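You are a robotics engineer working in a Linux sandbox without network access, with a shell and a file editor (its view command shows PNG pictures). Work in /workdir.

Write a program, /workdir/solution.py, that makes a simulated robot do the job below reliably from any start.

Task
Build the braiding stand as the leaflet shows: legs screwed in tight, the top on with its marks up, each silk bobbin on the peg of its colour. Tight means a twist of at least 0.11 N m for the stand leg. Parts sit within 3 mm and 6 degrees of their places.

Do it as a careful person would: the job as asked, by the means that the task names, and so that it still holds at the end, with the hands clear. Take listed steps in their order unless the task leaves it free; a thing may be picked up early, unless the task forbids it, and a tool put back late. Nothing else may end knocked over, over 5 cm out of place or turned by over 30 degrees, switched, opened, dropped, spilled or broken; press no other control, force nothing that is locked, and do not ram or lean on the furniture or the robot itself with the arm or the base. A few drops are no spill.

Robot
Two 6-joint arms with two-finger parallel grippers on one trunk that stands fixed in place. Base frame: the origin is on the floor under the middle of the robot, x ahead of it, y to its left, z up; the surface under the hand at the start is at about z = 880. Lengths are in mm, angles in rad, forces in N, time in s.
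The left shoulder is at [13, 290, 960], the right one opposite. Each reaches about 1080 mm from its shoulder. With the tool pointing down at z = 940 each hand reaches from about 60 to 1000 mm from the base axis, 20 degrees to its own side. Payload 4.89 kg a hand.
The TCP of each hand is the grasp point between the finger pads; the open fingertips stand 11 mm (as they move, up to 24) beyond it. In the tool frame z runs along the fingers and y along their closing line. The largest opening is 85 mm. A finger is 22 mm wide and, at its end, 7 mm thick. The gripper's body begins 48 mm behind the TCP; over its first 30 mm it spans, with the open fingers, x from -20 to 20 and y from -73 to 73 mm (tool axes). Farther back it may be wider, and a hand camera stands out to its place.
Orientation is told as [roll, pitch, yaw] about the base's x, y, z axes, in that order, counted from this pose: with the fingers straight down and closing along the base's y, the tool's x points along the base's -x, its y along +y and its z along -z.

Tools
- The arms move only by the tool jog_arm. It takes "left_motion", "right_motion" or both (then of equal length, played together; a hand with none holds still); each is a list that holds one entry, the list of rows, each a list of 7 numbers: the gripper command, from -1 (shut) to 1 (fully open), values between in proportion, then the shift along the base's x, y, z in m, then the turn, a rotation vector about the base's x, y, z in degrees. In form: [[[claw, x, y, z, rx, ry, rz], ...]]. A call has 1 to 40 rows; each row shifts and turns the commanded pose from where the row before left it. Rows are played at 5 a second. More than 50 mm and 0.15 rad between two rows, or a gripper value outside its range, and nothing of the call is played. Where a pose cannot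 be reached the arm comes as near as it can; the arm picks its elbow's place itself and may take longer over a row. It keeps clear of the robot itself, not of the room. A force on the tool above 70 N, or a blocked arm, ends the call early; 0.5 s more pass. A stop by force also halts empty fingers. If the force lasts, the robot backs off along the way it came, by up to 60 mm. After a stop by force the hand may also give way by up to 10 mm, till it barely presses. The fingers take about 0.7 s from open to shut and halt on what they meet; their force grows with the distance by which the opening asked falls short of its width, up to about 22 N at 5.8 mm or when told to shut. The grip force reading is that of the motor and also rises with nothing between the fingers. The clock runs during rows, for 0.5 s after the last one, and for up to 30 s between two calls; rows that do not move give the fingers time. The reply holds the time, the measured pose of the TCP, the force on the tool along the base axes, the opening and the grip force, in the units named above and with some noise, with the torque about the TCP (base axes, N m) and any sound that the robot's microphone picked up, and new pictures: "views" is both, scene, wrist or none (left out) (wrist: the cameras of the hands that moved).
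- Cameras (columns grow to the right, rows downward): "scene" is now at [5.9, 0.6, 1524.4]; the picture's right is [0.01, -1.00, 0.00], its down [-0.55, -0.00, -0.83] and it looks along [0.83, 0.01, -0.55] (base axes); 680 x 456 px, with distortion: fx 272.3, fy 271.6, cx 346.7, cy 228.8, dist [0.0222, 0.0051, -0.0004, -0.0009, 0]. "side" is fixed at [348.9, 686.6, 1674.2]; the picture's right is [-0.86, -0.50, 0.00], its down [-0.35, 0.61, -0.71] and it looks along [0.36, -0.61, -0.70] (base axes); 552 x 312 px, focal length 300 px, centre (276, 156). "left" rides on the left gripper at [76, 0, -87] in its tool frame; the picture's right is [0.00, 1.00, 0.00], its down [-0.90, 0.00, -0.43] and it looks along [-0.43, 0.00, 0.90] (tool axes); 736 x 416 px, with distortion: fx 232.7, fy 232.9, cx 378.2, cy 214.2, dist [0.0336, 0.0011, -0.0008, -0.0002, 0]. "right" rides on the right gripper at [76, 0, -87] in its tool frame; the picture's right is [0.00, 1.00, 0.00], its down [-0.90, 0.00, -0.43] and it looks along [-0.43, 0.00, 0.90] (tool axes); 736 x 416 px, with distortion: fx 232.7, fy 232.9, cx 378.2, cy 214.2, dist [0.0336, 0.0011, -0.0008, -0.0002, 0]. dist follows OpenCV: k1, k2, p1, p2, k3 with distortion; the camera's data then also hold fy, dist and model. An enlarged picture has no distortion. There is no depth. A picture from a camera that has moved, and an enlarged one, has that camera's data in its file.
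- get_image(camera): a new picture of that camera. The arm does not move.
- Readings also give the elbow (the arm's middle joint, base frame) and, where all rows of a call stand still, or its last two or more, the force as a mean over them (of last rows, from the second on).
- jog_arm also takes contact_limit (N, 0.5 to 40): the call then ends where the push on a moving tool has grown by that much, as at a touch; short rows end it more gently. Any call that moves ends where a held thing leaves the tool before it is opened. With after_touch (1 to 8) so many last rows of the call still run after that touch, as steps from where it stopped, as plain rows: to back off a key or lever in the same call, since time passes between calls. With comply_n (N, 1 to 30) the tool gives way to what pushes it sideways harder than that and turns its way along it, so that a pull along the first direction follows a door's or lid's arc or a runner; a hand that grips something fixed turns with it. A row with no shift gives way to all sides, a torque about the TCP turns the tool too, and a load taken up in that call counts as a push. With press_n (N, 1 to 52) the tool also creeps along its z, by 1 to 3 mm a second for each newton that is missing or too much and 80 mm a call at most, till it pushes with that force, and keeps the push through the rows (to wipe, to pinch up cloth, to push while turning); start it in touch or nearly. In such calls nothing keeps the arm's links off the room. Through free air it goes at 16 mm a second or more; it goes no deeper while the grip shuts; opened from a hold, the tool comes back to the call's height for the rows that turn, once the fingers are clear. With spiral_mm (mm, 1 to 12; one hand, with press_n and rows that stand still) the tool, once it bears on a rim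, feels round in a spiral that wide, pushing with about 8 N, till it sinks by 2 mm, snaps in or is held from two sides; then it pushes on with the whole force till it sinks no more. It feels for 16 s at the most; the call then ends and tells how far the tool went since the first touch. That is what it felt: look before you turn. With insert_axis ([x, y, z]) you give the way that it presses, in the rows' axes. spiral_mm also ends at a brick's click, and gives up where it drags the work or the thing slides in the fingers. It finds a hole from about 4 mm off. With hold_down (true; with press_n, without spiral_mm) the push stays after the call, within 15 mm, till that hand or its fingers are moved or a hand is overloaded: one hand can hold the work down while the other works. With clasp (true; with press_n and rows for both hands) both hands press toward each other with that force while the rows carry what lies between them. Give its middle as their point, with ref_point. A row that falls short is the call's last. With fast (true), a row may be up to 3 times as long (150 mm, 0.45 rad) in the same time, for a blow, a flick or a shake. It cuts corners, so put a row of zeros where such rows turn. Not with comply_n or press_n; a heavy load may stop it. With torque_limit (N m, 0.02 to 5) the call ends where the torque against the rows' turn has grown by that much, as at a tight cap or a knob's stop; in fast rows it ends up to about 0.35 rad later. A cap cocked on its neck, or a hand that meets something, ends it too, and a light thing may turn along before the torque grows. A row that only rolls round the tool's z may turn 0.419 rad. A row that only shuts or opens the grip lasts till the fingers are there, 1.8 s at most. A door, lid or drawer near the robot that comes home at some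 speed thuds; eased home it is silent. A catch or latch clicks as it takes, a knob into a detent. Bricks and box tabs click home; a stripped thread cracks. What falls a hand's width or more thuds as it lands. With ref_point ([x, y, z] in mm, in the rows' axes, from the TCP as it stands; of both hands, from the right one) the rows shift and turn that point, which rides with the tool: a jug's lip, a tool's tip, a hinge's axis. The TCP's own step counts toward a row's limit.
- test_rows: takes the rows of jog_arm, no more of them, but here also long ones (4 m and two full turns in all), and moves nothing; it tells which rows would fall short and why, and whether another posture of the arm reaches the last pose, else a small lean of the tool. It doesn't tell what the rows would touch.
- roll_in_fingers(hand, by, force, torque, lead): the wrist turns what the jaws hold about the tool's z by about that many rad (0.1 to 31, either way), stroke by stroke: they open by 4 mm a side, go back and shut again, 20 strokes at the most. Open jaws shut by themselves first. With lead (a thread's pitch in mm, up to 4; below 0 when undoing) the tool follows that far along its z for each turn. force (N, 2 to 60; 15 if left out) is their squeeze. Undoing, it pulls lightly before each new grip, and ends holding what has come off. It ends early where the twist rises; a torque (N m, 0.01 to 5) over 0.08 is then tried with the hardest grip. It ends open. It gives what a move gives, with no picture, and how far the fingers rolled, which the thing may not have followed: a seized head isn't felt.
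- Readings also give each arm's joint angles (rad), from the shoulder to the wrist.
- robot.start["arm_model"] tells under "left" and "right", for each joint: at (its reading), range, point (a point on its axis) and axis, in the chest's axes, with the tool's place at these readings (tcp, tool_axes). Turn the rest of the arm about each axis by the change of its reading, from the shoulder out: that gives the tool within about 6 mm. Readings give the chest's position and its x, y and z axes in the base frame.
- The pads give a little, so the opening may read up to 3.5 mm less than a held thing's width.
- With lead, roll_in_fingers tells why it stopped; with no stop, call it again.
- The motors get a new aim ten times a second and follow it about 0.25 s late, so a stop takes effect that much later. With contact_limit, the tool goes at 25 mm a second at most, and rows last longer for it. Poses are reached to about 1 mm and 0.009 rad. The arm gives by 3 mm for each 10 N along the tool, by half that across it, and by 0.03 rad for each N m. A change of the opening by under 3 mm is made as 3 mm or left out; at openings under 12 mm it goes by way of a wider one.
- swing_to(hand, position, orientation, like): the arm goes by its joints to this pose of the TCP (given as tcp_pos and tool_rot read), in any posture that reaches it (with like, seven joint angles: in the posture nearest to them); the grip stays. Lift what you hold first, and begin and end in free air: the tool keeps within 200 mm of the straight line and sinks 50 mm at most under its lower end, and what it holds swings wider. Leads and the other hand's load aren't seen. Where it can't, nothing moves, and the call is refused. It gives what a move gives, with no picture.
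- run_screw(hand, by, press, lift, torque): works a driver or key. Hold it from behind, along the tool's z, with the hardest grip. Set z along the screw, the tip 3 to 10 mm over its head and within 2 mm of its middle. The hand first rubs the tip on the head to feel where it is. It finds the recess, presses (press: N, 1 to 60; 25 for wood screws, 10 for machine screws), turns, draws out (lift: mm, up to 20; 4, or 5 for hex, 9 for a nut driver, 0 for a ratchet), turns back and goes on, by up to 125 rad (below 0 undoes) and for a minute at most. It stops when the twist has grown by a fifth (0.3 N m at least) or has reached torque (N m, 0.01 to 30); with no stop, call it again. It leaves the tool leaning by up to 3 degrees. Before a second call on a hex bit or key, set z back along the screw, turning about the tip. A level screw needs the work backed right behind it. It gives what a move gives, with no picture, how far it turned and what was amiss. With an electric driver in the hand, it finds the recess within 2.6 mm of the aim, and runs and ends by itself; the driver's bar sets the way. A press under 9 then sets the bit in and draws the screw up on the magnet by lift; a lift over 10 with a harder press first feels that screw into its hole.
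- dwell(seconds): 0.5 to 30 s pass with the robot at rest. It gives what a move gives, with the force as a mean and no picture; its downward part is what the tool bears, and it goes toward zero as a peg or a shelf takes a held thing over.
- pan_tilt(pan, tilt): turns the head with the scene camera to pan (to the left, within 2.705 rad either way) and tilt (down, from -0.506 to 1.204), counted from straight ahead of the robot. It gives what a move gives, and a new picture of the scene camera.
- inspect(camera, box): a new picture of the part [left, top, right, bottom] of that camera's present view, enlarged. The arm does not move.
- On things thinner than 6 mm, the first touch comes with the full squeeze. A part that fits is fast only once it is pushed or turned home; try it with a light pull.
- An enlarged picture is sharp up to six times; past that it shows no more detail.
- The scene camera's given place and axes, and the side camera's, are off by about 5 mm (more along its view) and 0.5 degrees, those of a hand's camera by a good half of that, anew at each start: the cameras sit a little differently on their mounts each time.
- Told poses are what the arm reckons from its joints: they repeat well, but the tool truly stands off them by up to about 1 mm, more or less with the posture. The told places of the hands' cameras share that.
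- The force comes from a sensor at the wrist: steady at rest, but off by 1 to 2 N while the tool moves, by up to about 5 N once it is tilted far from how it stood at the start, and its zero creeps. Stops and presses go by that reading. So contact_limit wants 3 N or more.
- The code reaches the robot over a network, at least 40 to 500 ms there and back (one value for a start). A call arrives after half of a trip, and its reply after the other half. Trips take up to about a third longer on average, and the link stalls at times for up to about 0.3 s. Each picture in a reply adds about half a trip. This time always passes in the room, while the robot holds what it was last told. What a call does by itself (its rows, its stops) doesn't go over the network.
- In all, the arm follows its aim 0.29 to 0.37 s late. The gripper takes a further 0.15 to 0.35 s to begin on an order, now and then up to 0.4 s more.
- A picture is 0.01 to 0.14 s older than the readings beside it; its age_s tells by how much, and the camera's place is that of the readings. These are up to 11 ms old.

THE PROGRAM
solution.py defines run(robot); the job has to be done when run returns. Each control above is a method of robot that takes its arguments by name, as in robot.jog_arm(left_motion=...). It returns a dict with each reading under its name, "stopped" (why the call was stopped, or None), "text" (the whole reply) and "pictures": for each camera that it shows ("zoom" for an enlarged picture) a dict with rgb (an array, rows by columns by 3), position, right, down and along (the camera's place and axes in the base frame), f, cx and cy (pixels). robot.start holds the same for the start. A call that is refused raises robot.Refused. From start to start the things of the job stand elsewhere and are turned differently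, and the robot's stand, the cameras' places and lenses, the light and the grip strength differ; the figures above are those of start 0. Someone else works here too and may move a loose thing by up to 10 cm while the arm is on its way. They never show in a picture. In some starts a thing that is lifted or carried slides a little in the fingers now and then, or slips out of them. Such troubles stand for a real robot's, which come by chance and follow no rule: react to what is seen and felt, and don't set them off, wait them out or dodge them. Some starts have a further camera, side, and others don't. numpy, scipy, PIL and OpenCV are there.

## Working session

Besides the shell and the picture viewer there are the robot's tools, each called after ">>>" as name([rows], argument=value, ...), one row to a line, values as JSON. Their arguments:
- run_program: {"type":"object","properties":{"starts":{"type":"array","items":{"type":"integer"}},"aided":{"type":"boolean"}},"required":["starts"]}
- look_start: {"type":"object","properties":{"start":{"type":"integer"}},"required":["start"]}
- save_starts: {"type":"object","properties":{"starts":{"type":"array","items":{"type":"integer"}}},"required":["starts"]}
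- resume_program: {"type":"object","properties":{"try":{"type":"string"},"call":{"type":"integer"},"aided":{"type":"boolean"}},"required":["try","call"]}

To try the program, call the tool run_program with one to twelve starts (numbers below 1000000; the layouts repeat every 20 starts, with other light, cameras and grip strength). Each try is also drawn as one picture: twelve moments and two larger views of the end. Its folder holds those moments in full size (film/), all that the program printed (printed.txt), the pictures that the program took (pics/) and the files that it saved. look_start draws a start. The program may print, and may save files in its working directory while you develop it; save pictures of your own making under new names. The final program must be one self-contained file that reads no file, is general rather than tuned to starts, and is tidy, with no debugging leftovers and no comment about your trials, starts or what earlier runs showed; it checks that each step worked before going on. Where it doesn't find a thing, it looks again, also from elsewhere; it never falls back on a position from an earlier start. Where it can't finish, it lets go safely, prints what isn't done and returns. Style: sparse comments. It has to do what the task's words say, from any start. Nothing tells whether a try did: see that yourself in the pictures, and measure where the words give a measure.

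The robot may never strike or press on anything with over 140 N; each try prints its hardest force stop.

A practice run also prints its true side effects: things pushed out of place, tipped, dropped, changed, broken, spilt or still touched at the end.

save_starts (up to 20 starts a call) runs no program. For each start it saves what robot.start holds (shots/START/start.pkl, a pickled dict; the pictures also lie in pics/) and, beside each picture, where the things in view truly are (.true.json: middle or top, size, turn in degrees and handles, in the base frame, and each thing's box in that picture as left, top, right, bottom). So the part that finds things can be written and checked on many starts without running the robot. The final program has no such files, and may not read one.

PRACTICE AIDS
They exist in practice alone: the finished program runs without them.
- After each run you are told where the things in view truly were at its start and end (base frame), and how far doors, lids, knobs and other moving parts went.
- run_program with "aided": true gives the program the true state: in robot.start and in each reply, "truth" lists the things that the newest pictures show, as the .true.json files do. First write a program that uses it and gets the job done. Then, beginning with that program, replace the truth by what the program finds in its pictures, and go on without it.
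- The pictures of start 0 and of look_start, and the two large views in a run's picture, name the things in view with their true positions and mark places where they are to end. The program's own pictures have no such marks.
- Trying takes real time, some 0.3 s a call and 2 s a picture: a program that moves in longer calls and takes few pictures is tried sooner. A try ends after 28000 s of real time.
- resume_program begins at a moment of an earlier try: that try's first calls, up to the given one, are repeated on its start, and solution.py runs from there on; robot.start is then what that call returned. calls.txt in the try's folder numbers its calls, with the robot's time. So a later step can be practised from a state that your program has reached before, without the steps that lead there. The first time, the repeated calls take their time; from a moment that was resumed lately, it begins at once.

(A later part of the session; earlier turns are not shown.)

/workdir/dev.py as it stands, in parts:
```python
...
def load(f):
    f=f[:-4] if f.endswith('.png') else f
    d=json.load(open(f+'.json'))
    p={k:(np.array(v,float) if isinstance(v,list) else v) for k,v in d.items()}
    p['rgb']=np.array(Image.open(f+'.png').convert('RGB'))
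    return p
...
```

View /workdir/v/a.png

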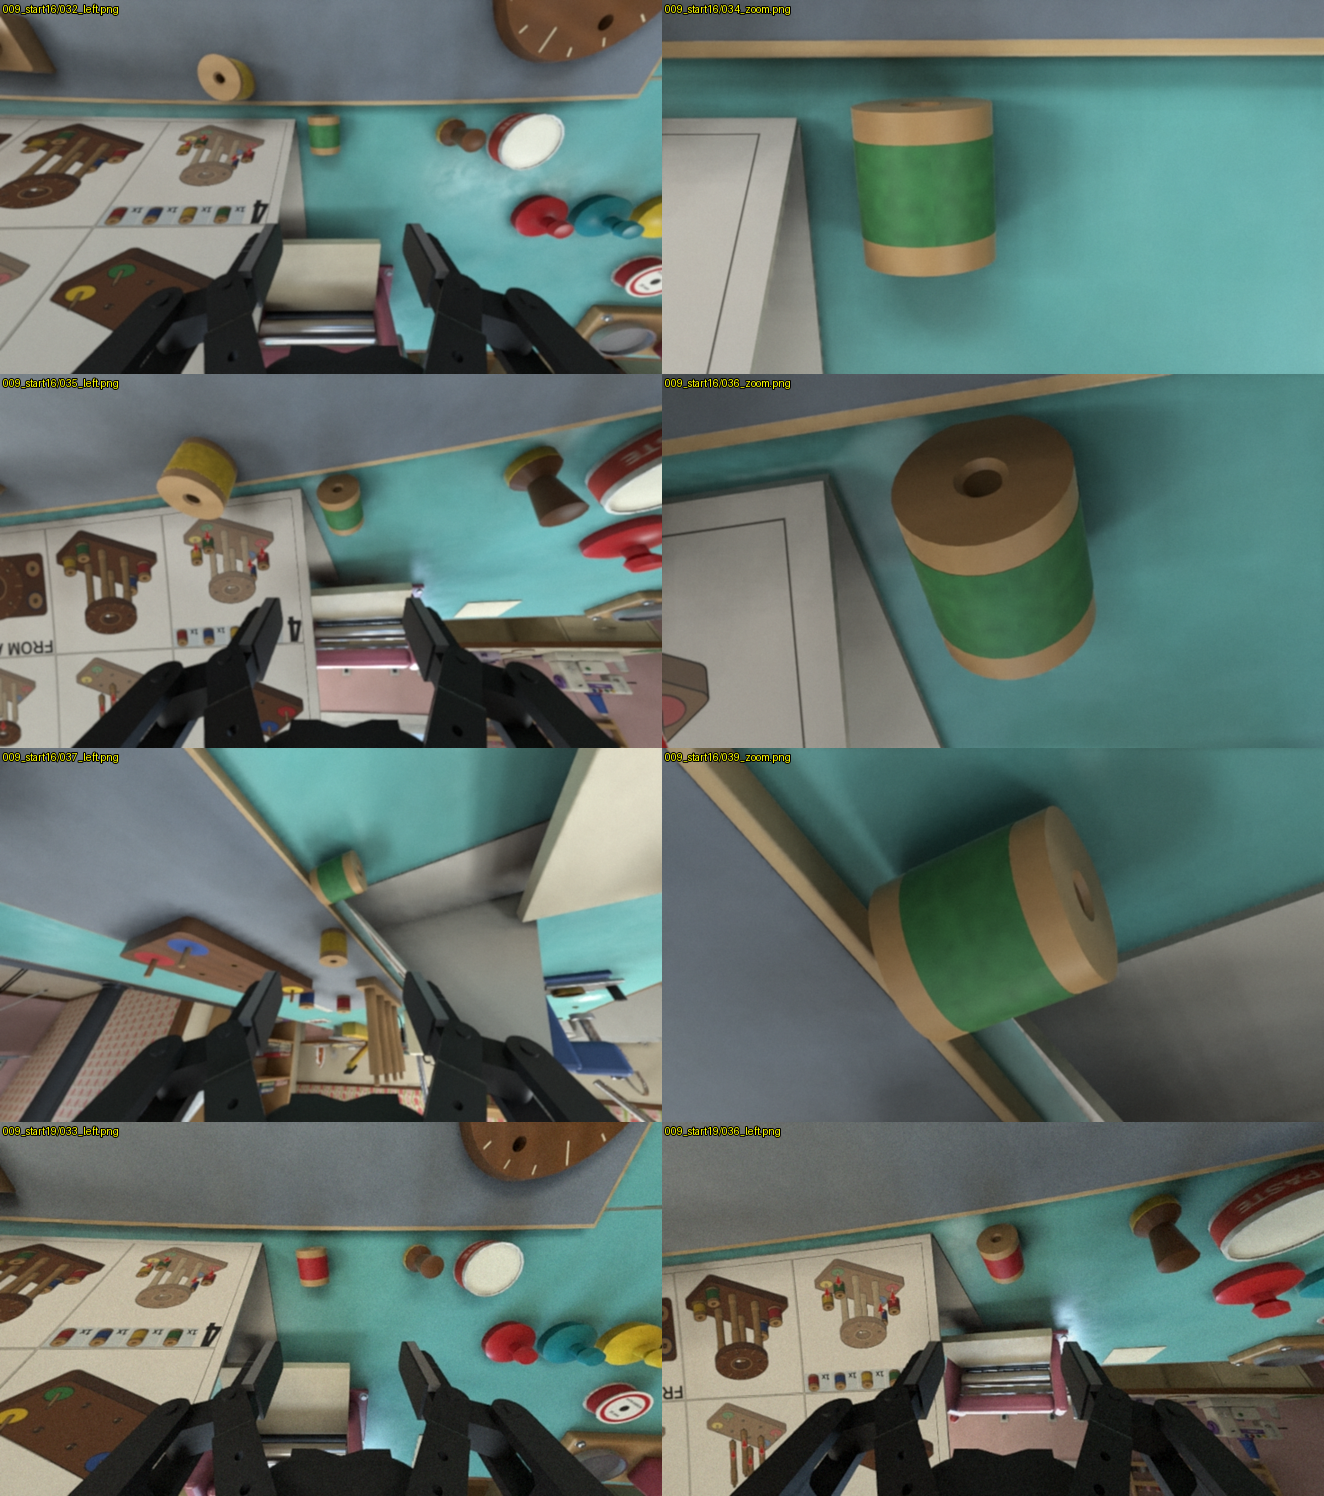

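```bash
cd /workdir && cat runs/009_start16/pics/007_left.json; echo; cat runs/009_start16/pics/008_zoom.json; echo; cat runs/009_start16/pics/004_zoom.json; echo; python3 - <<'E'
import pickle,numpy as np
st=pickle.load(open('shots/2/start.pkl','rb'))
import pprint
am=st['arm_model']
print(type(am),am.keys())
for k,v in am['right'].items(): print(k,v)
print(st['right_joint angles'],st['chest position'],st['chest axes'],st['right_tcp_pos'],st['right_tool_rot'])
print({k:(type(v).__name__ if k=='rgb' else v) for k,v in st['pictures']['left'].items()})
l=pickle.load(open('runs/009_start16/log.pkl','rb'))
print(l[7]['kw'],l[7]['reply']['pictures'],l[7]['reply']['text'][:300])
seen={}
for e in l:
    for x in e['reply']['truth']:
        if x['name'] in('leaflet','packing table','braiding stand board') or 'table' in x['name']: seen[x['name']]=x
for x in seen.values(): print(x)
E
```

```text
{"position": [491.9, 65.1, 1152.5], "right": [0.0057, 1.0, -0.0023], "down": [0.7608, -0.0028, 0.6489], "along": [0.6489, -0.0055, -0.7608], "f": 232.7, "cx": 378.2, "cy": 214.2, "fy": 232.9, "dist": [0.0336, 0.0011, -0.0008, -0.0002, 0], "model": "radial", "age_s": 0.127}
{"position": [491.9, 65.1, 1152.6], "right": [0.0057, 1.0, -0.0023], "down": [0.7608, -0.0028, 0.6489], "along": [0.6489, -0.0055, -0.7608], "f": 531.0, "cx": 367.2, "cy": 352.5, "age_s": 0.118}
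{"position": [0.6, 12.0, 1513.5], "right": [0.1359, -0.9907, 0.0], "down": [-0.6414, -0.088, -0.7622], "along": [0.7551, 0.1036, -0.6474], "f": 1241.6, "cx": 677.0, "cy": 294.4, "age_s": 0.123}
<class 'dict'> dict_keys(['left', 'right'])
at [0.30683, -0.08796, 0.0, 1.48632, 1.39871, 1.57062, 0.30665]
range [[-2.96706, 2.96706], [-1.65806, 1.95477], [0.0, 0.0], [0.03491, 2.86234], [-1.15192, 4.76475], [-2.96706, 2.96706], [-3.05433, 3.05433]]
point [[60.0, -420.0, 0.0], [18.3, -288.4, 0.0], [18.3, -288.4, 0.0], [22.3, -424.6, 423.4], [390.5, -308.0, 490.6], [352.1, -186.9, 490.6], [447.5, -156.7, 390.6]]
axis [[0.0, 0.0, 1.0], [-0.302, 0.9533, 0.0], [0.0, 0.0, 0.0], [-0.302, 0.9533, 0.0], [0.302, -0.9533, 0.0], [-0.9533, -0.302, -0.0003], [0.0002, 0.0002, -1.0]]
slides [False, False, False, False, False, False, False]
tcp [447.5, -156.7, 248.6]
tool_axes [[-1.0, -0.0001, -0.0002], [-0.0001, 1.0, 0.0002], [0.0002, 0.0002, -1.0]]
[0.307, -0.087, 0.0, 1.487, 1.398, 1.571, 0.307] [0.0, 0.1, 960.1] [[1.0, 0.0, 0.0], [0.0, 1.0, 0.0], [0.0, 0.0, 1.0]] [447.4, -156.6, 1208.4] [0.0, 0.0, 0.0]
{'position': array([ 473.8,  289.3, 1232.9]), 'right': array([-0.0011,  1.    , -0.0019]), 'down': array([0.9033, 0.0018, 0.429 ]), 'along': array([ 0.429 , -0.0012, -0.9033]), 'f': 232.7, 'cx': 378.2, 'cy': 214.2, 'fy': 232.9, 'dist': array([ 0.0336,  0.0011, -0.0008, -0.0002,  0.    ]), 'model': 'radial', 'age_s': 0.047, 'rgb': 'ndarray'}
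{'camera': 'left', 'box': [215, 57, 542, 242]} {'zoom': {'position': array([ 491.9,   65.1, 1152.6]), 'right': array([ 0.0057,  1.    , -0.0023]), 'down': array([ 0.7608, -0.0028,  0.6489]), 'along': array([ 0.6489, -0.0055, -0.7608]), 'f': 531.0, 'cx': 367.2, 'cy': 352.5, 'age_s': 0.118}} 2.28 times; it has an f, cx and cy of its own
{'name': 'braiding stand board', 'centre': [670.0, 65.0, 895.0], 'size': [880.0, 296.0, 30.0], 'yaw': -90.0, 'tilt': 0, 'foot_top_z': [880.0, 910.0]}
{'name': 'leaflet', 'centre': [930.0, -78.0, 1013.0], 'size': [420.0, 193.0, 265.0], 'yaw': -90.0, 'tilt': 0, 'foot_top_z': [880.0, 1145.0]}
{'name': 'packing table top center drawer', 'centre': [491.0, 50.0, 677.0], 'handles': [[303.0, 50.0, 712.0]], 'moves': 'slides', 'axis': [-1.0, 0.0, 0.0], 'now': 0.0, 'shut_open': [0.0, 288.0]}
```

```bash
mkdir -p /workdir/src && cd /workdir && cat > data.py <<'E'
import pickle,glob,os,numpy as np
from PIL import Image
from scipy.spatial.transform import Rotation as Rot
np.set_printoptions(precision=2,suppress=True,linewidth=200)
R0=np.diag([-1.,1.,-1.])
RUNS=['007_start2','007_start5','007_start14']+['009_start%d'%s for s in (0,4,9,10,11,12,13,15,16,19)]
class Shot:
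    @property
    def pic(s):
        return dict(s.meta,rgb=np.array(Image.open(s.file).convert('RGB')))
    def tr(s,name):
        return [x for x in s.truth if x['name']==name]
def shots(run):
    d='/workdir/runs/'+run
    log=pickle.load(open(d+'/log.pkl','rb'))
    files=[f for f in sorted(glob.glob(d+'/pics/*.png')) if not os.path.basename(f).startswith('000')]
    out=[];last=None;k=0
    for e in log:
        r=e['reply']
        if 'left_tcp_pos' in r: last=r
        for name,meta in r.get('pictures',{}).items():
            s=Shot();s.file=files[k];k+=1;assert s.file.endswith(name+'.png'),(s.file,name)
            s.meta=meta;s.zoom=name=='zoom';s.cam=e['kw']['camera'] if s.zoom else name;s.n=e['n'];s.truth=r.get('truth') or [];s.run=run
            s.tcp=s.R=None
            if s.cam in('left','right'):
                s.tcp=np.array(last[s.cam+'_tcp_pos']);s.R=Rot.from_euler('xyz',last[s.cam+'_tool_rot']).as_matrix()@R0;s.width=last[s.cam+'_grip_width']
            out.append(s)
    return out
def base_of(sh):
    l=max(sh[0].tr('stand leg'),key=lambda x:x['centre'][1])['centre']
    return np.array([l[0]-168,l[1]+190,916.])
E
python3 - <<'E'
from data import *
for run in ('007_start2','009_start0'):
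    sh=shots(run);print(run,base_of(sh))
    for i,s in enumerate(sh): print(i,s.n,s.file[-13:],s.cam,s.tcp,round(s.meta['f']),end=' | ')
    print()
E
```

```text
007_start2 [602. 165. 916.]
0 3 004_scene.png scene None 314 | 1 4 /005_zoom.png scene None 1571 | 2 5 /006_zoom.png scene None 1489 | 3 6 /007_zoom.png scene None 1428 | 4 7 /008_left.png left [ 602.9  164.4 1115.9] 233 | 5 8 /009_zoom.png left [ 602.9  164.4 1115.9] 611 | 6 9 /010_left.png left [ 602.2  164.7 1026.7] 233 | 7 10 /012_zoom.png left [ 602.2  164.7 1026.7] 342 | 8 11 /013_left.png left [ 602.4  165.1 1006.9] 233 | 9 12 /014_zoom.png left [ 602.4  165.1 1006.9] 266 | 10 13 /015_left.png left [ 731.8  464.8 1096.6] 233 | 11 14 /016_zoom.png left [ 731.8  464.8 1096.6] 407 | 12 19 023_right.png right [ 601.1  166.1 1117.5] 233 | 13 20 /025_zoom.png right [ 601.1  166.1 1117.5] 617 | 14 21 026_right.png right [ 603.5  164.6 1026.4] 233 | 15 22 /027_zoom.png right [ 603.5  164.6 1026.4] 343 | 16 23 028_right.png right [ 603.2  165.3 1006. ] 233 | 17 24 /030_zoom.png right [ 603.2  165.3 1006. ] 266 | 18 26 032_right.png right [ 751.3  -85.2 1146.4] 233 | 19 27 /034_zoom.png right [ 751.3  -85.2 1146.4] 486 | 20 28 035_right.png right [ 771.9  -25.5 1111.5] 233 | 21 29 /036_zoom.png right [ 771.9  -25.5 1111.5] 749 | 22 34 042_right.png right [ 565.3  202.7 1068.3] 233 | 23 35 /043_zoom.png right [ 565.3  202.7 1068.3] 1395 | 24 46 059_right.png right [ 564.5  202.2 1050.6] 233 | 25 48 062_right.png right [ 565.2  202.7 1050.2] 233 | 26 53 067_right.png right [ 565.3  202.5 1116.2] 233 | 27 54 /069_zoom.png right [ 565.3  202.5 1116.2] 765 | 
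009_start0 [602.  15. 916.]
0 3 004_scene.png scene None 272 | 1 4 /005_zoom.png scene None 1202 | 2 5 /006_zoom.png scene None 1202 | 3 6 /007_zoom.png scene None 1202 | 4 7 /008_left.png left [ 589.5   14.4 1087. ] 233 | 5 8 /009_zoom.png left [ 589.5   14.4 1087. ] 528 | 6 9 /011_left.png left [ 586.   -77.1 1026.9] 233 | 7 10 /012_zoom.png left [ 586.   -77.1 1026.9] 361 | 8 11 /013_left.png left [ 634.4   32.3 1055.4] 233 | 9 12 /015_zoom.png left [ 634.4   32.3 1055.4] 362 | 10 13 /016_left.png left [ 742.7  357.2 1040. ] 233 | 11 14 /017_zoom.png left [ 742.7  357.2 1040. ] 499 | 12 15 /018_left.png left [704.5 405.  944.6] 233 | 13 16 /020_zoom.png left [704.5 405.  944.6] 335 | 14 17 /021_left.png left [704.6 405.9 914.2] 233 | 15 19 /024_left.png left [704.5 405.8 914.2] 233 | 16 20 /025_left.png left [703.6 406.2 954.5] 233 | 17 21 /026_zoom.png left [703.6 406.2 954.5] 272 | 18 22 /027_left.png left [ 673.3  406.1 1095.2] 233 | 19 23 /028_zoom.png left [ 673.3  406.1 1095.2] 300 | 20 29 036_right.png right [ 588.7   13.9 1087.9] 233 | 21 30 /037_zoom.png right [ 588.7   13.9 1087.9] 528 | 22 31 039_right.png right [ 585.9  104.8 1027.8] 233 | 23 32 /040_zoom.png right [ 585.9  104.8 1027.8] 362 | 24 33 041_right.png right [ 633.8   -3.  1056.6] 233 | 25 34 /043_zoom.png right [ 633.8   -3.  1056.6] 363 | 26 36 045_right.png right [ 634.  -278.4  980. ] 233 | 27 37 /046_zoom.png right [ 634.  -278.4  980. ] 748 | 28 38 047_right.png right [ 639.2 -278.5  924.8] 233 | 29 39 /049_zoom.png right [ 639.2 -278.5  924.8] 721 | 30 41 051_right.png right [ 639.3 -278.5  989.7] 233 | 31 42 /052_zoom.png right [ 639.3 -278.5  989.7] 721 | 32 43 053_right.png right [565.3 -86.3 990.5] 233 | 33 44 /055_zoom.png right [565.3 -86.3 990.5] 648 | 34 45 056_right.png right [565.7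 -86.5 979.3] 233 | 35 46 /057_zoom.png right [565.7 -86.5 979.3] 612 | 36 47 058_right.png right [565.8 -86.8 971.5] 233 | 37 49 061_right.png right [ 566.   -86.7 1003.7] 233 | 38 50 /062_zoom.png right [ 566.   -86.7 1003.7] 690 | 39 52 064_right.png right [ 769.3 -174.8 1112.6] 233 | 40 53 /066_zoom.png right [ 769.3 -174.8 1112.6] 754 | 41 54 067_right.png right [ 769.8 -174.8 1046.1] 233 | 42 56 069_right.png right [ 770.3 -175.1 1101.5] 233 | 43 57 /071_zoom.png right [ 770.3 -175.1 1101.5] 456 | 44 60 074_right.png right [ 663.1 -135.6 1204.2] 233 | 45 61 /076_zoom.png right [ 663.1 -135.6 1204.2] 389 | 46 63 /078_zoom.png scene None 1202 | 47 64 /079_zoom.png scene None 1202 | 
```

```bash
cd /workdir && cat > src/a_geo.py <<'E'
"""Builds the braiding stand: four legs, the top, then each bobbin on the peg of its colour.

Lengths are in mm and angles in rad, in the robot's base frame.
"""
import itertools

import cv2
import numpy as np
from scipy.spatial.transform import Rotation

X, Y, Z = np.eye(3)
DOWN = np.diag([-1.0, 1.0, -1.0])


# ---------------------------------------------------------------- geometry

def unit(v):
    return v / np.maximum(np.linalg.norm(v, axis=-1, keepdims=True), 1e-9)


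def length(v):
    return np.linalg.norm(v, axis=-1)


def turn(rotvec):
    return Rotation.from_rotvec(rotvec).as_matrix()


def rotvec(R):
    return Rotation.from_matrix(R).as_rotvec()


def swing(a, b):
    """The shortest rotation that takes direction a to direction b."""
    axis = np.cross(a, b)
    return turn(unit(axis) * np.arctan2(length(axis), np.dot(a, b)))


def heading(angle):
    return np.stack([np.cos(angle), np.sin(angle), np.zeros_like(angle)], -1)


def circle(n):
    return np.arange(n) * 2 * np.pi / n


def wrap(angle, period=2 * np.pi):
    return (angle + period / 2) % period - period / 2


class Pose:
    def __init__(self, t, R=np.eye(3)):
        self.t, self.R = np.array(t, float), np.array(R, float)

    def __call__(self, points):
        return np.asarray(points, float) @ self.R.T + self.t

    def __matmul__(self, other):
        return Pose(self(other.t), self.R @ other.R)

    def __add__(self, shift):
        return Pose(self.t + shift, self.R)

    def inv(self):
        return Pose(-self.R.T @ self.t, self.R.T)

    def local(self, points):
        return (points - self.t) @ self.R

    @property
    def axis(self):
        return self.R[:, 2]

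    @property
    def yaw(self):
        return np.arctan2(self.R[1, 0], self.R[0, 0])

    @property
    def tilt(self):
        return np.arccos(np.clip(self.R[2, 2], -1, 1))


def level(t, yaw=0.0):
    return Pose(t, turn(Z * yaw))
E
cat > t_core.py <<'E'
exec(open('/workdir/src/a_geo.py').read())
class View:
    def __init__(self, pic, tool=None, mount=np.zeros(6)):
        self.img = cv2.GaussianBlur(pic['rgb'].astype(np.float32), (0, 0), 0.8)
        self.told = Pose(pic['position'], np.array([pic['right'], pic['down'], pic['along']]).T)
        self.f = np.array([pic['f'], pic.get('fy', pic['f'])]);self.c=np.array([pic['cx'],pic['cy']])+OFF
        self.dist = pic.get('dist', np.zeros(5)); self.tool=np.eye(3) if tool is None else tool
        self.correct(mount)
    def correct(self,m):
        self.eye=Pose(self.told.t+self.tool@m[:3],turn(self.tool@m[3:])@self.told.R)
    def project(self,P):
        q=self.eye.local(P)
        xy=np.clip(q[...,:2]/np.maximum(q[...,2:],1),-4,4)
        x,y=xy[...,0],xy[...,1];k1,k2,p1,p2,k3=self.dist
        r2=x*x+y*y;s=1+r2*(k1+r2*(k2+r2*k3))
        return np.stack([x*s+2*p1*x*y+p2*(r2+2*x*x),y*s+p1*(r2+2*y*y)+2*p2*x*y],-1)*self.f+self.c
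    def inside(self,uv,m=2):
        return (uv>m).all(-1)&(uv<np.array(self.img.shape[1::-1])-1-m).all(-1)
    def at(self,uv,img=None):
        m=uv.reshape(len(uv),-1,2).astype(np.float32)
        o=cv2.remap(self.img if img is None else img,m,None,cv2.INTER_LINEAR,borderMode=cv2.BORDER_REPLICATE)
        return o.reshape(uv.shape[:-1]+o.shape[2:])
    def edges(self,P,T,reach):
        uv=self.project(P)
        J=np.stack([self.project(P+0.1*a)-uv for a in np.eye(3)],-1)*10
        t=unit((J@T[...,None])[...,0]);n=t[:,::-1]*[1,-1]
        g=(n[:,None]@J)[:,0]
        span=np.maximum(reach*length(g),2.5)
        s=np.linspace(-1,1,25)*span[:,None]
        line=uv[:,None]+s[...,None]*n[:,None]
        d=np.maximum(1,span/12)[:,None,None]*n[:,None]
        step=sum(self.at(line+d+k*t[:,None])-self.at(line-d+k*t[:,None]) for k in(-1.5,0,1.5))/3
        e=length(step)
        peak=(e[:,1:-1]>=e[:,2:])&(e[:,1:-1]>e[:,:-2])
        k=(np.sqrt(e[:,1:-1])*peak*np.exp(-np.linspace(-1,1,25)[1:-1]**2)).argmax(1)+1
        i=np.arange(len(P));a,b,c=e[i,k-1],e[i,k],e[i,k+1]
        off=s[i,k]+0.5*(a-c)/np.minimum(a-2*b+c,-1e-6)*span/12
        ok=peak[i,k-1]&self.inside(uv)
        return g,off,np.where(ok,b,0),span,self.inside(uv)
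OFF=0
def ring(r,z,centre=(0,0),n=None,near=None):
    a=circle(n or max(12,int(2*r)));N=heading(a);P=N*r+[*centre,z]
    keep=np.ones(len(a),bool) if near is None else (unit(near-P)*N).sum(1)>0.15
    return P[keep],np.cross(Z,N)[keep]
def line(a,b,n):
    return np.linspace(a,b,n),np.tile(unit(np.subtract(b,a)),(n,1))
def flanks(eye,r0,z0,r1,z1,n):
    a=np.arctan2(eye[1],eye[0]);d=np.arccos(min(1,r0/max(np.hypot(*eye[:2]),1e-6)))
    return [line(heading(a+s*d)*r0+Z*z0,heading(a+s*d)*r1+Z*z1,n) for s in(-1,1)]
def fit(views,outline,pose,sigma,reaches=(5,3,2,1,0.6),mount=None,frame=np.eye(3),msig=(4,4,4,.01,.01,.01)):
    x=np.zeros(12);p0=pose;m0=None if mount is None else mount.copy()
    prior=1/np.r_[sigma,msig if mount is not None else [1e-6]*6]**2
    for reach in np.repeat(reaches,2):
        H=np.diag(prior);b=-prior*x;info=[]
        for v in views:
            parts=outline(pose.local(v.eye.t));P,T=map(np.concatenate,zip(*parts));lab=np.repeat(np.arange(len(parts)),[len(p[0]) for p in parts])
            P=pose(P);T=T@pose.R.T
            g,off,e,span,ins=v.edges(P,T,reach)
            w=np.clip((e-4)/12,0,1)/(1+(3*off/span)**2)**2
            A=np.c_[g@frame,np.cross(P-pose.t,g)@frame,-g@v.tool,-np.cross(P-v.eye.t,g)@v.tool]
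            w2=w/(0.5+(0.15*length(g))**2)/2
            H=H+A.T@(A*w2[:,None]);b=b+A.T@(w2*off);info.append((lab,off,g,w,P,T,ins))
        x+=np.linalg.solve(H,b)
        pose=Pose(p0.t+frame@x[:3],turn(frame@x[3:6])@p0.R)
        if mount is not None:
            mount[:]=m0+x[6:]
            for v in views: v.correct(mount)
    return pose,info
def draw(v,outline,pose,scale=1):
    im=np.clip(v.img,0,255).astype(np.uint8);im=cv2.resize(im,None,fx=scale,fy=scale,interpolation=cv2.INTER_CUBIC)
    for P,T in outline(pose.local(v.eye.t)):
        for u in (v.project(pose(P))+.5)*scale-.5: cv2.circle(im,tuple(np.round(u*16).astype(int).tolist()),10,(255,255,255),-1,cv2.LINE_AA,4)
    return im
def rectify(v,pose,half,res,z=0):
    xs=np.arange(-half[0],half[0]+res/2,res);ys=np.arange(-half[1],half[1]+res/2,res)
    P=np.stack(np.broadcast_arrays(-xs[:,None],-ys[None],z),-1)
    return np.clip(v.at(v.project(pose(P))),0,255).astype(np.uint8)
E
cat > t1.py <<'E'
from data import *
import t_core
from t_core import *
SG=[(-1,1),(1,1),(1,-1),(-1,-1)]
def base_outline(eye):
    return [ring(4.3,0,(37*a,37*b),16) for a,b in SG]+[ring(20.5,0,(36*a,102*b)) for a,b in SG]+[line([70*s,-115,0],[70*s,115,0],30) for s in(-1,1)]+[line([-55,130*s,0],[55,130*s,0],15) for s in(-1,1)]
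if __name__=='__main__':
  ims=[];R=[]
  for run in RUNS[3:]:
    sh=shots(run);B=base_of(sh)
    for hand in('left','right'):
        ss=[s for s in sh if s.cam==hand][:6]
        for z in (1,0):
            vs=[View(s.pic,s.R) for s in ss if s.zoom==z];m=np.zeros(6)
            p,info=fit(vs,base_outline,level(B),[5,5,5,1e-4,1e-4,.05],(8,6,4,2,1,.6),m)
            print(run,hand[0],z,p.t-B,round(np.degrees(p.yaw),2),m[:3],np.degrees(m[3:]),[round(float(i[3][i[6]].mean()),2) for i in info],[round(float(np.sqrt(np.average(i[1]**2,weights=i[3]))),2) for i in info])
            if z: ims+=[rectify(v,p,(85,145),.25).astype(float) for v in vs[:1]]
  Image.fromarray(np.mean(ims,0).astype(np.uint8)).save('v/a.png')
E
python3 t1.py
```

```text
009_start0 l 1 [ 0.18  1.39 -0.08] 0.3 [ 3.1  -0.1  -1.12] [ 0.01  0.04 -0.1 ] [0.41, 0.45, 0.48] [0.55, 0.51, 0.49]
009_start0 l 0 [-0.15  1.29 -0.21] 0.69 [ 4.31  1.   -0.81] [ 0.35 -0.28 -0.39] [0.59, 0.55, 0.55] [0.4, 0.43, 0.43]
009_start0 r 1 [-0.16  0.38  0.65] 0.39 [ 5.59  0.86 -4.52] [ 0.03 -0.06 -0.23] [0.45, 0.46, 0.51] [0.51, 0.51, 0.47]
009_start0 r 0 [-0.06  0.04 -0.43] 0.17 [ 5.1   1.32 -3.5 ] [ 0.1  -0.   -0.02] [0.66, 0.6, 0.64] [0.38, 0.41, 0.39]
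009_start4 l 1 [-0.51 -0.38 -1.57] -0.19 [ 0.05  3.38 -2.1 ] [ 0.1  -0.36  0.23] [0.51, 0.56, 0.58] [0.44, 0.43, 0.41]
009_start4 l 0 [-0.56 -0.39 -1.45] -0.16 [-0.3   3.03 -2.13] [ 0.01 -0.31  0.14] [0.71, 0.65, 0.69] [0.34, 0.37, 0.36]
009_start4 r 1 [-0.24  0.19  1.54] 0.16 [-2.21  1.02 -1.7 ] [0.01 0.08 0.13] [0.45, 0.49, 0.49] [0.48, 0.47, 0.48]
009_start4 r 0 [-0.18  0.18  1.42] 0.06 [-2.95  1.07 -1.35] [-0.02  0.18  0.2 ] [0.63, 0.54, 0.54] [0.39, 0.44, 0.46]
009_start9 l 1 [ 0.15 -0.91 -0.56] -0.22 [-1.44 -0.06  4.86] [0.11 0.28 0.19] [0.46, 0.49, 0.52] [0.47, 0.48, 0.46]
009_start9 l 0 [ 0.1  -0.91 -0.69] -0.34 [-1.43 -0.18  5.09] [0.04 0.26 0.29] [0.63, 0.58, 0.64] [0.4, 0.41, 0.38]
009_start9 r 1 [ 0.52 -0.05 -0.52] 0.03 [-2.87  0.19 -2.11] [-0.15 -0.17  0.12] [0.45, 0.49, 0.52] [0.48, 0.47, 0.46]
009_start9 r 0 [ 0.84 -0.33 -1.73] 0.27 [-3.16  0.   -0.79] [-0.11 -0.18 -0.14] [0.64, 0.56, 0.58] [0.39, 0.43, 0.44]
009_start10 l 1 [-0.3   0.06  0.12] -0.02 [ 2.27  1.79 -4.4 ] [ 0.09  0.21 -0.11] [0.42, 0.52, 0.53] [0.52, 0.45, 0.45]
009_start10 l 0 [-0.02  0.29 -0.39] -0.71 [ 2.81  0.78 -4.08] [-0.35  0.13  0.55] [0.62, 0.59, 0.61] [0.39, 0.4, 0.39]
009_start10 r 1 [ 0.12 -0.54  0.49] -0.09 [ 2.31 -0.64 -2.5 ] [ 0.1  -0.16  0.28] [0.39, 0.46, 0.47] [0.52, 0.47, 0.49]
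009_start10 r 0 [ 0.16 -0.57  0.75] 0.15 [ 2.15 -1.69 -2.86] [-0.08 -0.14  0.01] [0.6, 0.52, 0.55] [0.4, 0.45, 0.45]
009_start11 l 1 [-0.14 -0.46 -0.3 ] 0.07 [-4.21  0.63  4.63] [-0.17 -0.12 -0.17] [0.44, 0.47, 0.5] [0.49, 0.48, 0.48]
009_start11 l 0 [-0.2  -0.47  0.35] -0.44 [-4.67  1.16  4.18] [-0.22 -0.03  0.31] [0.62, 0.52, 0.58] [0.4, 0.46, 0.43]
009_start11 r 1 [-0.31 -0.1   0.81] 0.11 [-0.43 -0.8  -2.9 ] [0.3  0.07 0.02] [0.5, 0.49, 0.54] [0.46, 0.49, 0.44]
009_start11 r 0 [-0.19 -0.35  0.16] 0.11 [-0.16 -0.92 -1.96] [ 0.29 -0.04  0.  ] [0.66, 0.57, 0.64] [0.37, 0.42, 0.39]
009_start12 l 1 [-0.34 -0.99 -1.26] -0.24 [ 1.84 -1.76 -1.53] [-0.07  0.27  0.17] [0.49, 0.52, 0.54] [0.46, 0.45, 0.44]
009_start12 l 0 [-0.01 -0.98 -2.12] -0.22 [ 1.47 -1.93 -0.49] [-0.13  0.26  0.1 ] [0.65, 0.64, 0.61] [0.38, 0.38, 0.41]
009_start12 r 1 [-0.21 -0.32 -0.28] -0.36 [-3.96  0.68  1.88] [ 0.07 -0.02  0.24] [0.47, 0.49, 0.49] [0.46, 0.47, 0.48]
009_start12 r 0 [-0.24 -0.46 -0.37] -0.15 [-4.19  0.52  2.16] [ 0.04 -0.03  0.  ] [0.64, 0.56, 0.54] [0.39, 0.43, 0.46]
009_start13 l 1 [-0.97 -0.31 -0.46] -0.18 [-2.34 -1.32  1.1 ] [ 0.05 -0.08  0.09] [0.49, 0.52, 0.57] [0.45, 0.46, 0.41]
009_start13 l 0 [-0.83 -0.23 -0.51] -0.22 [-2.52 -1.08  1.34] [ 0.04 -0.06  0.09] [0.69, 0.62, 0.65] [0.36, 0.39, 0.38]
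009_start13 r 1 [-0.89 -0.21 -0.08] -0.19 [-5.49  0.86  4.32] [-0.34  0.22 -0.03] [0.43, 0.5, 0.52] [0.49, 0.47, 0.46]
009_start13 r 0 [-0.93 -0.26 -0.38] -0.32 [-5.57  1.17  5.34] [-0.31  0.18  0.06] [0.66, 0.57, 0.56] [0.38, 0.42, 0.44]
009_start15 l 1 [-0.18  0.43 -0.33] 0.03 [-1.05  4.61 -2.8 ] [-0.19  0.05  0.03] [0.46, 0.5, 0.51] [0.47, 0.46, 0.47]
009_start15 l 0 [ 0.23  0.72 -1.57] -0.17 [-0.95  4.63 -1.52] [-0.28 -0.05  0.16] [0.63, 0.54, 0.57] [0.39, 0.44, 0.45]
009_start15 r 1 [-0.05  0.1  -0.5 ] -0.25 [-1.29 -0.29 -1.42] [-0.09 -0.01  0.05] [0.51, 0.56, 0.52] [0.43, 0.43, 0.47]
009_start15 r 0 [-0.1  -0.21 -0.76] -0.26 [-1.1  -0.46 -0.89] [-0.15 -0.1   0.08] [0.67, 0.62, 0.63] [0.37, 0.39, 0.4]
009_start16 l 1 [-1.01 -0.35 -0.97] -0.09 [ 0.47 -0.91  1.85] [ 0.17 -0.19  0.12] [0.42, 0.47, 0.46] [0.5, 0.46, 0.5]
009_start16 l 0 [-0.85 -0.17 -1.42] -0.03 [ 0.13 -0.53  2.17] [ 0.19 -0.16  0.04] [0.6, 0.5, 0.51] [0.41, 0.45, 0.48]
009_start16 r 1 [-1.2  -0.32 -0.75] -0.02 [-0.02  3.32  1.03] [ 0.05 -0.03 -0.13] [0.44, 0.48, 0.45] [0.49, 0.47, 0.52]
009_start16 r 0 [-1.4  -0.16 -0.75] -0.04 [-0.11  3.59  1.13] [ 0.04 -0.03 -0.06] [0.61, 0.53, 0.53] [0.41, 0.44, 0.47]
009_start19 l 1 [-0.35 -1.08 -1.2 ] -0.12 [-0.46 -0.84 -3.44] [-0.08  0.24  0.01] [0.44, 0.5, 0.51] [0.48, 0.47, 0.47]
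009_start19 l 0 [-0.26 -1.14 -1.21] -0.47 [-0.88 -0.66 -3.46] [-0.16  0.29  0.25] [0.63, 0.62, 0.58] [0.39, 0.4, 0.43]
009_start19 r 1 [ 0.01 -0.48  0.05] -0.15 [-1.2  -0.64 -1.29] [0.05 0.12 0.31] [0.47, 0.51, 0.53] [0.46, 0.47, 0.46]
009_start19 r 0 [ 0.01 -0.47  0.35] -0.04 [-0.96 -0.4  -1.52] [0.09 0.05 0.21] [0.68, 0.61, 0.62] [0.36, 0.41, 0.41]
```

View /workdir/v/a.png

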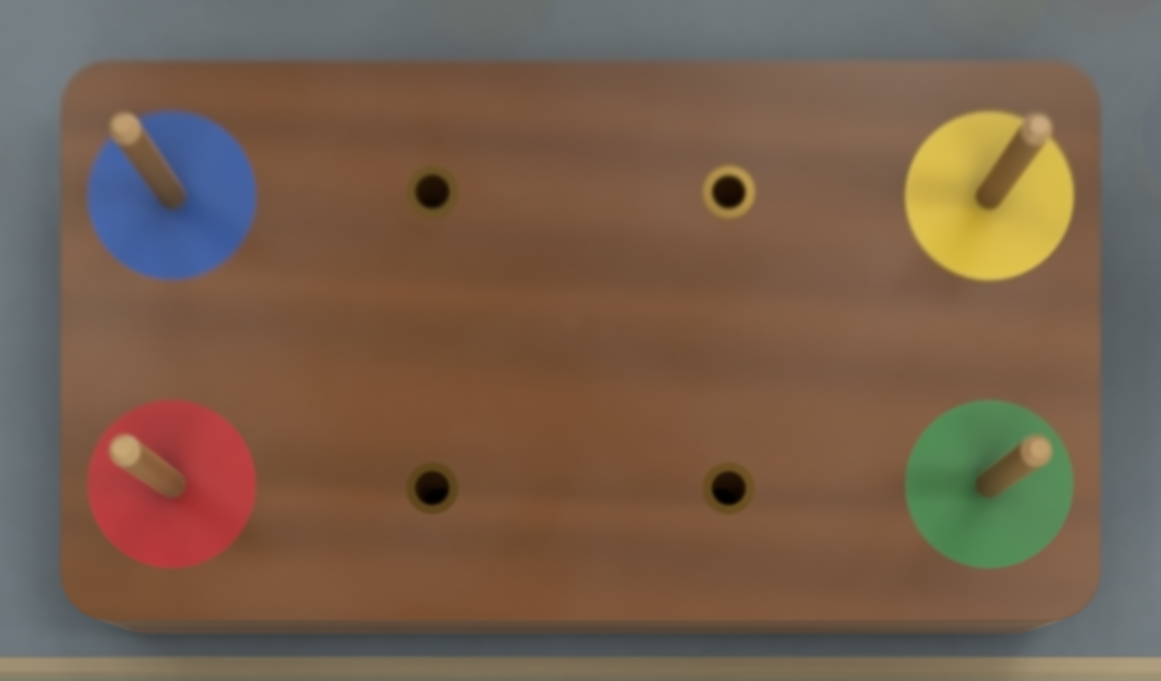

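```bash
cd /workdir && cat > t1.py <<'E'
from data import *
import t_core
from t_core import *
SG=[(-1,1),(1,1),(1,-1),(-1,-1)]
def base_outline(eye):
    return [ring(4.2,0,(37*a,37*b),16) for a,b in SG]+[ring(21,0.2,(36*a,102*b)) for a,b in SG]+[line([70*s,-115,0],[70*s,115,0],30) for s in(-1,1)]+[line([-55,130*s,0],[55,130*s,0],15) for s in(-1,1)]
def resid(infos):
    # per part: radial, dx, dy, dz
    acc={}
    for pose,info in infos:
      for lab,off,g,w,P,T,ins in info:
        N=np.cross(T,pose.axis)
        for k in set(lab):
            m=lab==k
            A=np.c_[(g*N).sum(1),g@pose.R][m];W=w[m]
            acc.setdefault(k,[]).append((A,off[m],W))
    for k,a in acc.items():
        A,o,W=map(np.concatenate,zip(*a))
        x=np.linalg.solve(A.T@(A*W[:,None])+np.eye(4)*1,A.T@(W*o))
        print('  part',k,'dr,dx,dy,dz',x,'w %.2f'%W.mean(),'rms %.2f'%np.sqrt(np.average(o**2,weights=W)))
if __name__=='__main__':
  M={};I=[]
  for run in RUNS[3:]:
    sh=shots(run);B=base_of(sh)
    for hand in('left','right'):
        ss=[s for s in sh if s.cam==hand][:6]
        vs=[View(s.pic,s.R) for s in ss if s.zoom];m=np.zeros(6)
        p,info=fit(vs,base_outline,level(B),[5,5,5,1e-4,1e-4,.05],(8,6,4,2,1,.6),m)
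        I.append((p,info));M[run,hand]=(m,p.t,p.yaw)
        vs=[View(s.pic,s.R,m) for s in ss if not s.zoom]
        H=np.zeros((2,2));b=np.zeros(2)
        for v in vs:
            P,T=map(np.concatenate,zip(*base_outline(0)));P=p(P);T=T@p.R.T
            g,off,e,span,ins=v.edges(P,T,1);t=unit(v.project(P+.1*T)-v.project(P));n=t[:,::-1]*[1,-1];w=(e>15)*(abs(off)<1.5)
            H+=n.T@(n*w[:,None]);b+=n.T@(w*off)
        print(run,hand[0],p.t-B,round(np.degrees(p.yaw),2),m[:3],np.degrees(m[3:]),[round(float(np.sqrt(np.average(i[1]**2,weights=i[3]))),2) for i in info],np.linalg.solve(H,b))
  resid(I);pickle.dump(M,open('mounts.pkl','wb'))
E
python3 t1.py
```

```text
009_start0 l [0.07 1.32 0.35] 0.33 [ 3.31  0.34 -1.46] [ 0.12 -0.02 -0.16] [0.23, 0.27, 0.25] [ 0.05 -0.37]
009_start0 r [-0.26  0.35  0.78] 0.23 [ 5.82  1.59 -4.57] [ 0.14 -0.1  -0.08] [0.22, 0.22, 0.21] [-0.12 -0.18]
009_start4 l [-0.5  -0.4  -1.38] -0.12 [ 0.21  3.18 -2.1 ] [ 0.07 -0.4   0.13] [0.22, 0.15, 0.15] [-0.14 -0.17]
009_start4 r [-0.21  0.16  1.77] 0.2 [-2.37  1.1  -1.82] [0.05 0.1  0.05] [0.22, 0.24, 0.23] [-0.19 -0.1 ]
009_start9 l [ 0.17 -0.98 -0.49] -0.15 [-1.3  -0.17  5.01] [0.11 0.24 0.08] [0.19, 0.18, 0.18] [-0.15 -0.15]
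009_start9 r [ 0.55  0.   -0.23] -0.01 [-2.68  0.04 -2.17] [-0.19 -0.23  0.13] [0.2, 0.23, 0.2] [ 0.04 -0.13]
009_start10 l [-0.35  0.09  0.46] -0.28 [ 2.59  1.57 -4.76] [-0.01  0.16  0.17] [0.27, 0.22, 0.22] [-0.26  0.22]
009_start10 r [ 0.15 -0.44  1.48] -0.05 [ 1.91 -1.86 -3.65] [-0.15 -0.08  0.2 ] [0.3, 0.28, 0.28] [-0.09 -0.  ]
009_start11 l [-0.19 -0.43  0.04] -0.13 [-3.9   1.12  4.56] [-0.1  -0.21  0.01] [0.25, 0.22, 0.21] [-0.33 -0.  ]
009_start11 r [-0.36 -0.12  1.15] 0.07 [-0.04 -0.68 -3.03] [ 0.32 -0.03  0.05] [0.19, 0.19, 0.16] [-0.12 -0.09]
009_start12 l [-0.28 -1.08 -1.29] 0.02 [ 1.93 -2.1  -1.3 ] [-0.08  0.24 -0.12] [0.18, 0.17, 0.17] [-0.08 -0.16]
009_start12 r [-0.13 -0.37 -0.1 ] -0.2 [-4.17  0.31  1.85] [0.03 0.   0.04] [0.21, 0.25, 0.23] [-0.18 -0.2 ]
009_start13 l [-0.91 -0.35 -0.29] -0.11 [-2.3  -1.29  1.11] [ 0.08 -0.12 -0.02] [0.19, 0.21, 0.18] [-0.23  0.04]
009_start13 r [-0.89 -0.17  0.3 ] -0.19 [-5.27  0.9   4.14] [-0.35  0.16 -0.01] [0.19, 0.21, 0.19] [-0.1  -0.13]
009_start15 l [-0.19  0.43  0.02] -0.03 [-0.8   4.76 -2.9 ] [-0.17 -0.02  0.04] [0.21, 0.21, 0.21] [-0.04 -0.02]
009_start15 r [-0.05  0.17 -0.17] -0.19 [-0.89 -0.46 -1.53] [-0.13 -0.12 -0.  ] [0.2, 0.16, 0.23] [-0.24 -0.2 ]
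009_start16 l [-0.96 -0.35 -0.41] -0.12 [ 0.2  -0.78  1.44] [ 0.2  -0.15  0.13] [0.26, 0.26, 0.26] [-0.22 -0.03]
009_start16 r [-1.12 -0.25 -0.43] -0.22 [-0.49  3.64  0.77] [0.09 0.05 0.07] [0.23, 0.27, 0.27] [-0.14 -0.03]
009_start19 l [-0.42 -1.15 -0.66] -0.47 [-0.03 -0.21 -3.79] [0.01 0.15 0.32] [0.22, 0.21, 0.21] [-0.29 -0.09]
009_start19 r [-0.   -0.42  0.63] -0.29 [-0.92 -0.53 -1.7 ] [0.05 0.05 0.44] [0.21, 0.2, 0.19] [-0.11 -0.1 ]
  part 0 dr,dx,dy,dz [-0.1  -0.    0.01  0.23] w 0.76 rms 0.30
  part 1 dr,dx,dy,dz [-0.14  0.05  0.02  0.12] w 0.77 rms 0.30
  part 2 dr,dx,dy,dz [-0.17  0.06 -0.03  0.08] w 0.73 rms 0.33
  part 3 dr,dx,dy,dz [-0.11 -0.    0.    0.19] w 0.75 rms 0.32
  part 4 dr,dx,dy,dz [ 0.02 -0.01  0.06 -0.06] w 0.88 rms 0.17
  part 5 dr,dx,dy,dz [ 0.05  0.03  0.03 -0.03] w 0.87 rms 0.17
  part 6 dr,dx,dy,dz [ 0.06  0.02 -0.05 -0.  ] w 0.86 rms 0.18
  part 7 dr,dx,dy,dz [-0.02 -0.01 -0.02  0.01] w 0.88 rms 0.16
  part 8 dr,dx,dy,dz [0.01 0.01 0.   0.02] w 0.73 rms 0.24
  part 9 dr,dx,dy,dz [ 0.01  0.01  0.01 -0.2 ] w 0.84 rms 0.23
  part 10 dr,dx,dy,dz [-0.   -0.    0.   -0.09] w 0.67 rms 0.20
  part 11 dr,dx,dy,dz [-0.    0.    0.   -0.15] w 0.68 rms 0.22
```

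```bash
cd /workdir && cat > t2.py <<'E'
from t1 import *
M=pickle.load(open('mounts.pkl','rb'))
def top_outline(eye):
    return [ring(74,0,n=72),ring(22,0,n=30),ring(74,-18,n=72,near=eye)]+[ring(6,0,(37*a,37*b),16) for a,b in SG]
def bob_outline(eye):
    s=1 if eye[2]>0 else -1
    return [ring(17,20*s,n=40),ring(17,14*s,n=40,near=eye),ring(17,-14*s,n=40,near=eye),ring(17,-20*s,n=40,near=eye),ring(5.5,20*s,n=16)]+flanks(eye,17,-12,17,12,8)
if __name__=='__main__':
  ims=[];I=[];IB=[];pics=[]
  for run in RUNS[3:]:
    sh=shots(run);B=base_of(sh)
    ss=[s for s in sh if s.cam=='left'][6:10];s=ss[1]
    t=s.tr('round stand top')[0];c=np.array(t['centre'])+[0,0,9]
    if run=='009_start12': continue
    vs=[View(s.pic,s.R,M[run,'left'][0]) for s in ss if s.zoom]
    p,info=fit(vs,top_outline,level(c,np.radians(t['yaw'])),[5,5,5,1e-4,1e-4,.05])
    I.append((p,info));print(run,p.t-c,np.degrees(p.yaw)-t['yaw'])
    ims.append(rectify(vs[0],p,(82,82),.22).astype(float))
    ss=[s for s in sh if s.cam=='right'][6:10];s=ss[1]
    c=min((np.array(t['centre']) for t in s.tr('silk bobbin')),key=lambda c:length(c-s.tcp))
    vs=[View(s.pic,s.R,M[run,'right'][0]) for s in ss if s.zoom]
    p,info=fit(vs[:1],bob_outline,level(c),[5,5,5,1e-4,1e-4,1e-4],(3,2,1,.6));IB.append((p,info));print('   bob',p.t-c)
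    pics.append(draw(vs[0],bob_outline,p))
  resid(I);resid(IB)
  Image.fromarray(np.hstack([np.mean(ims,0),ims[0]]).astype(np.uint8)).save('v/a.png')
  Image.fromarray(np.vstack([np.hstack(pics[:2]),np.hstack(pics[2:4])])).save('v/b.png')
E
python3 t2.py
```

```text
009_start0 [0.01 1.23 0.29] 0.3665251653897812
   bob [-4.27  0.42  4.47]
009_start4 [-0.36 -0.34 -1.42] 0.23843357644980756
   bob [-4.24  0.17  5.42]
009_start9 [ 0.7  -1.13 -0.54] 0.16723168436475078
   bob [-3.    0.13  3.95]
009_start10 [-0.53  0.37  0.21] 0.11370609587473268
   bob [-3.45 -0.28  4.43]
009_start11 [-0.15 -0.41 -0.11] 0.8317403530981835
   bob [-3.91 -0.18  4.92]
009_start13 [-0.84 -0.23 -0.4 ] 0.8370662917532741
   bob [-4.28 -0.15  4.09]
009_start15 [ 0.07  0.3  -0.22] -0.636213005335307
   bob [-3.53 -0.02  3.28]
009_start16 [-1.21 -0.25 -0.67] 0.6434783119259606
   bob [-4.49  0.04  2.92]
009_start19 [-0.01 -1.47 -0.9 ] -0.2090208105950353
   bob [-3.38 -0.26  4.13]
  part 0 dr,dx,dy,dz [-0.01  0.01 -0.    0.04] w 0.69 rms 0.30
  part 1 dr,dx,dy,dz [-0.1   0.01  0.    0.04] w 0.63 rms 0.35
  part 3 dr,dx,dy,dz [-0.17  0.04  0.03  0.04] w 0.23 rms 0.58
  part 4 dr,dx,dy,dz [-0.16  0.06  0.01 -0.08] w 0.24 rms 0.63
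  part 5 dr,dx,dy,dz [-0.17 -0.01 -0.11 -0.06] w 0.24 rms 0.59
  part 6 dr,dx,dy,dz [-0.2  -0.05  0.02  0.05] w 0.23 rms 0.64
  part 0 dr,dx,dy,dz [ 0.24 -0.25 -0.03 -0.04] w 0.37 rms 0.53
  part 1 dr,dx,dy,dz [ 0.07  0.   -0.03  0.02] w 0.00 rms 0.78
  part 2 dr,dx,dy,dz [ 0.36  0.58 -0.04  0.54] w 0.14 rms 0.74
  part 3 dr,dx,dy,dz [ 0.31  0.4  -0.02  0.08] w 0.57 rms 0.48
  part 4 dr,dx,dy,dz [-0.18 -0.14 -0.01 -0.09] w 0.36 rms 0.61
  part 5 dr,dx,dy,dz [-0.    0.07  0.08  0.  ] w 0.12 rms 1.00
  part 6 dr,dx,dy,dz [ 0.   -0.09 -0.06  0.  ] w 0.13 rms 0.84
```

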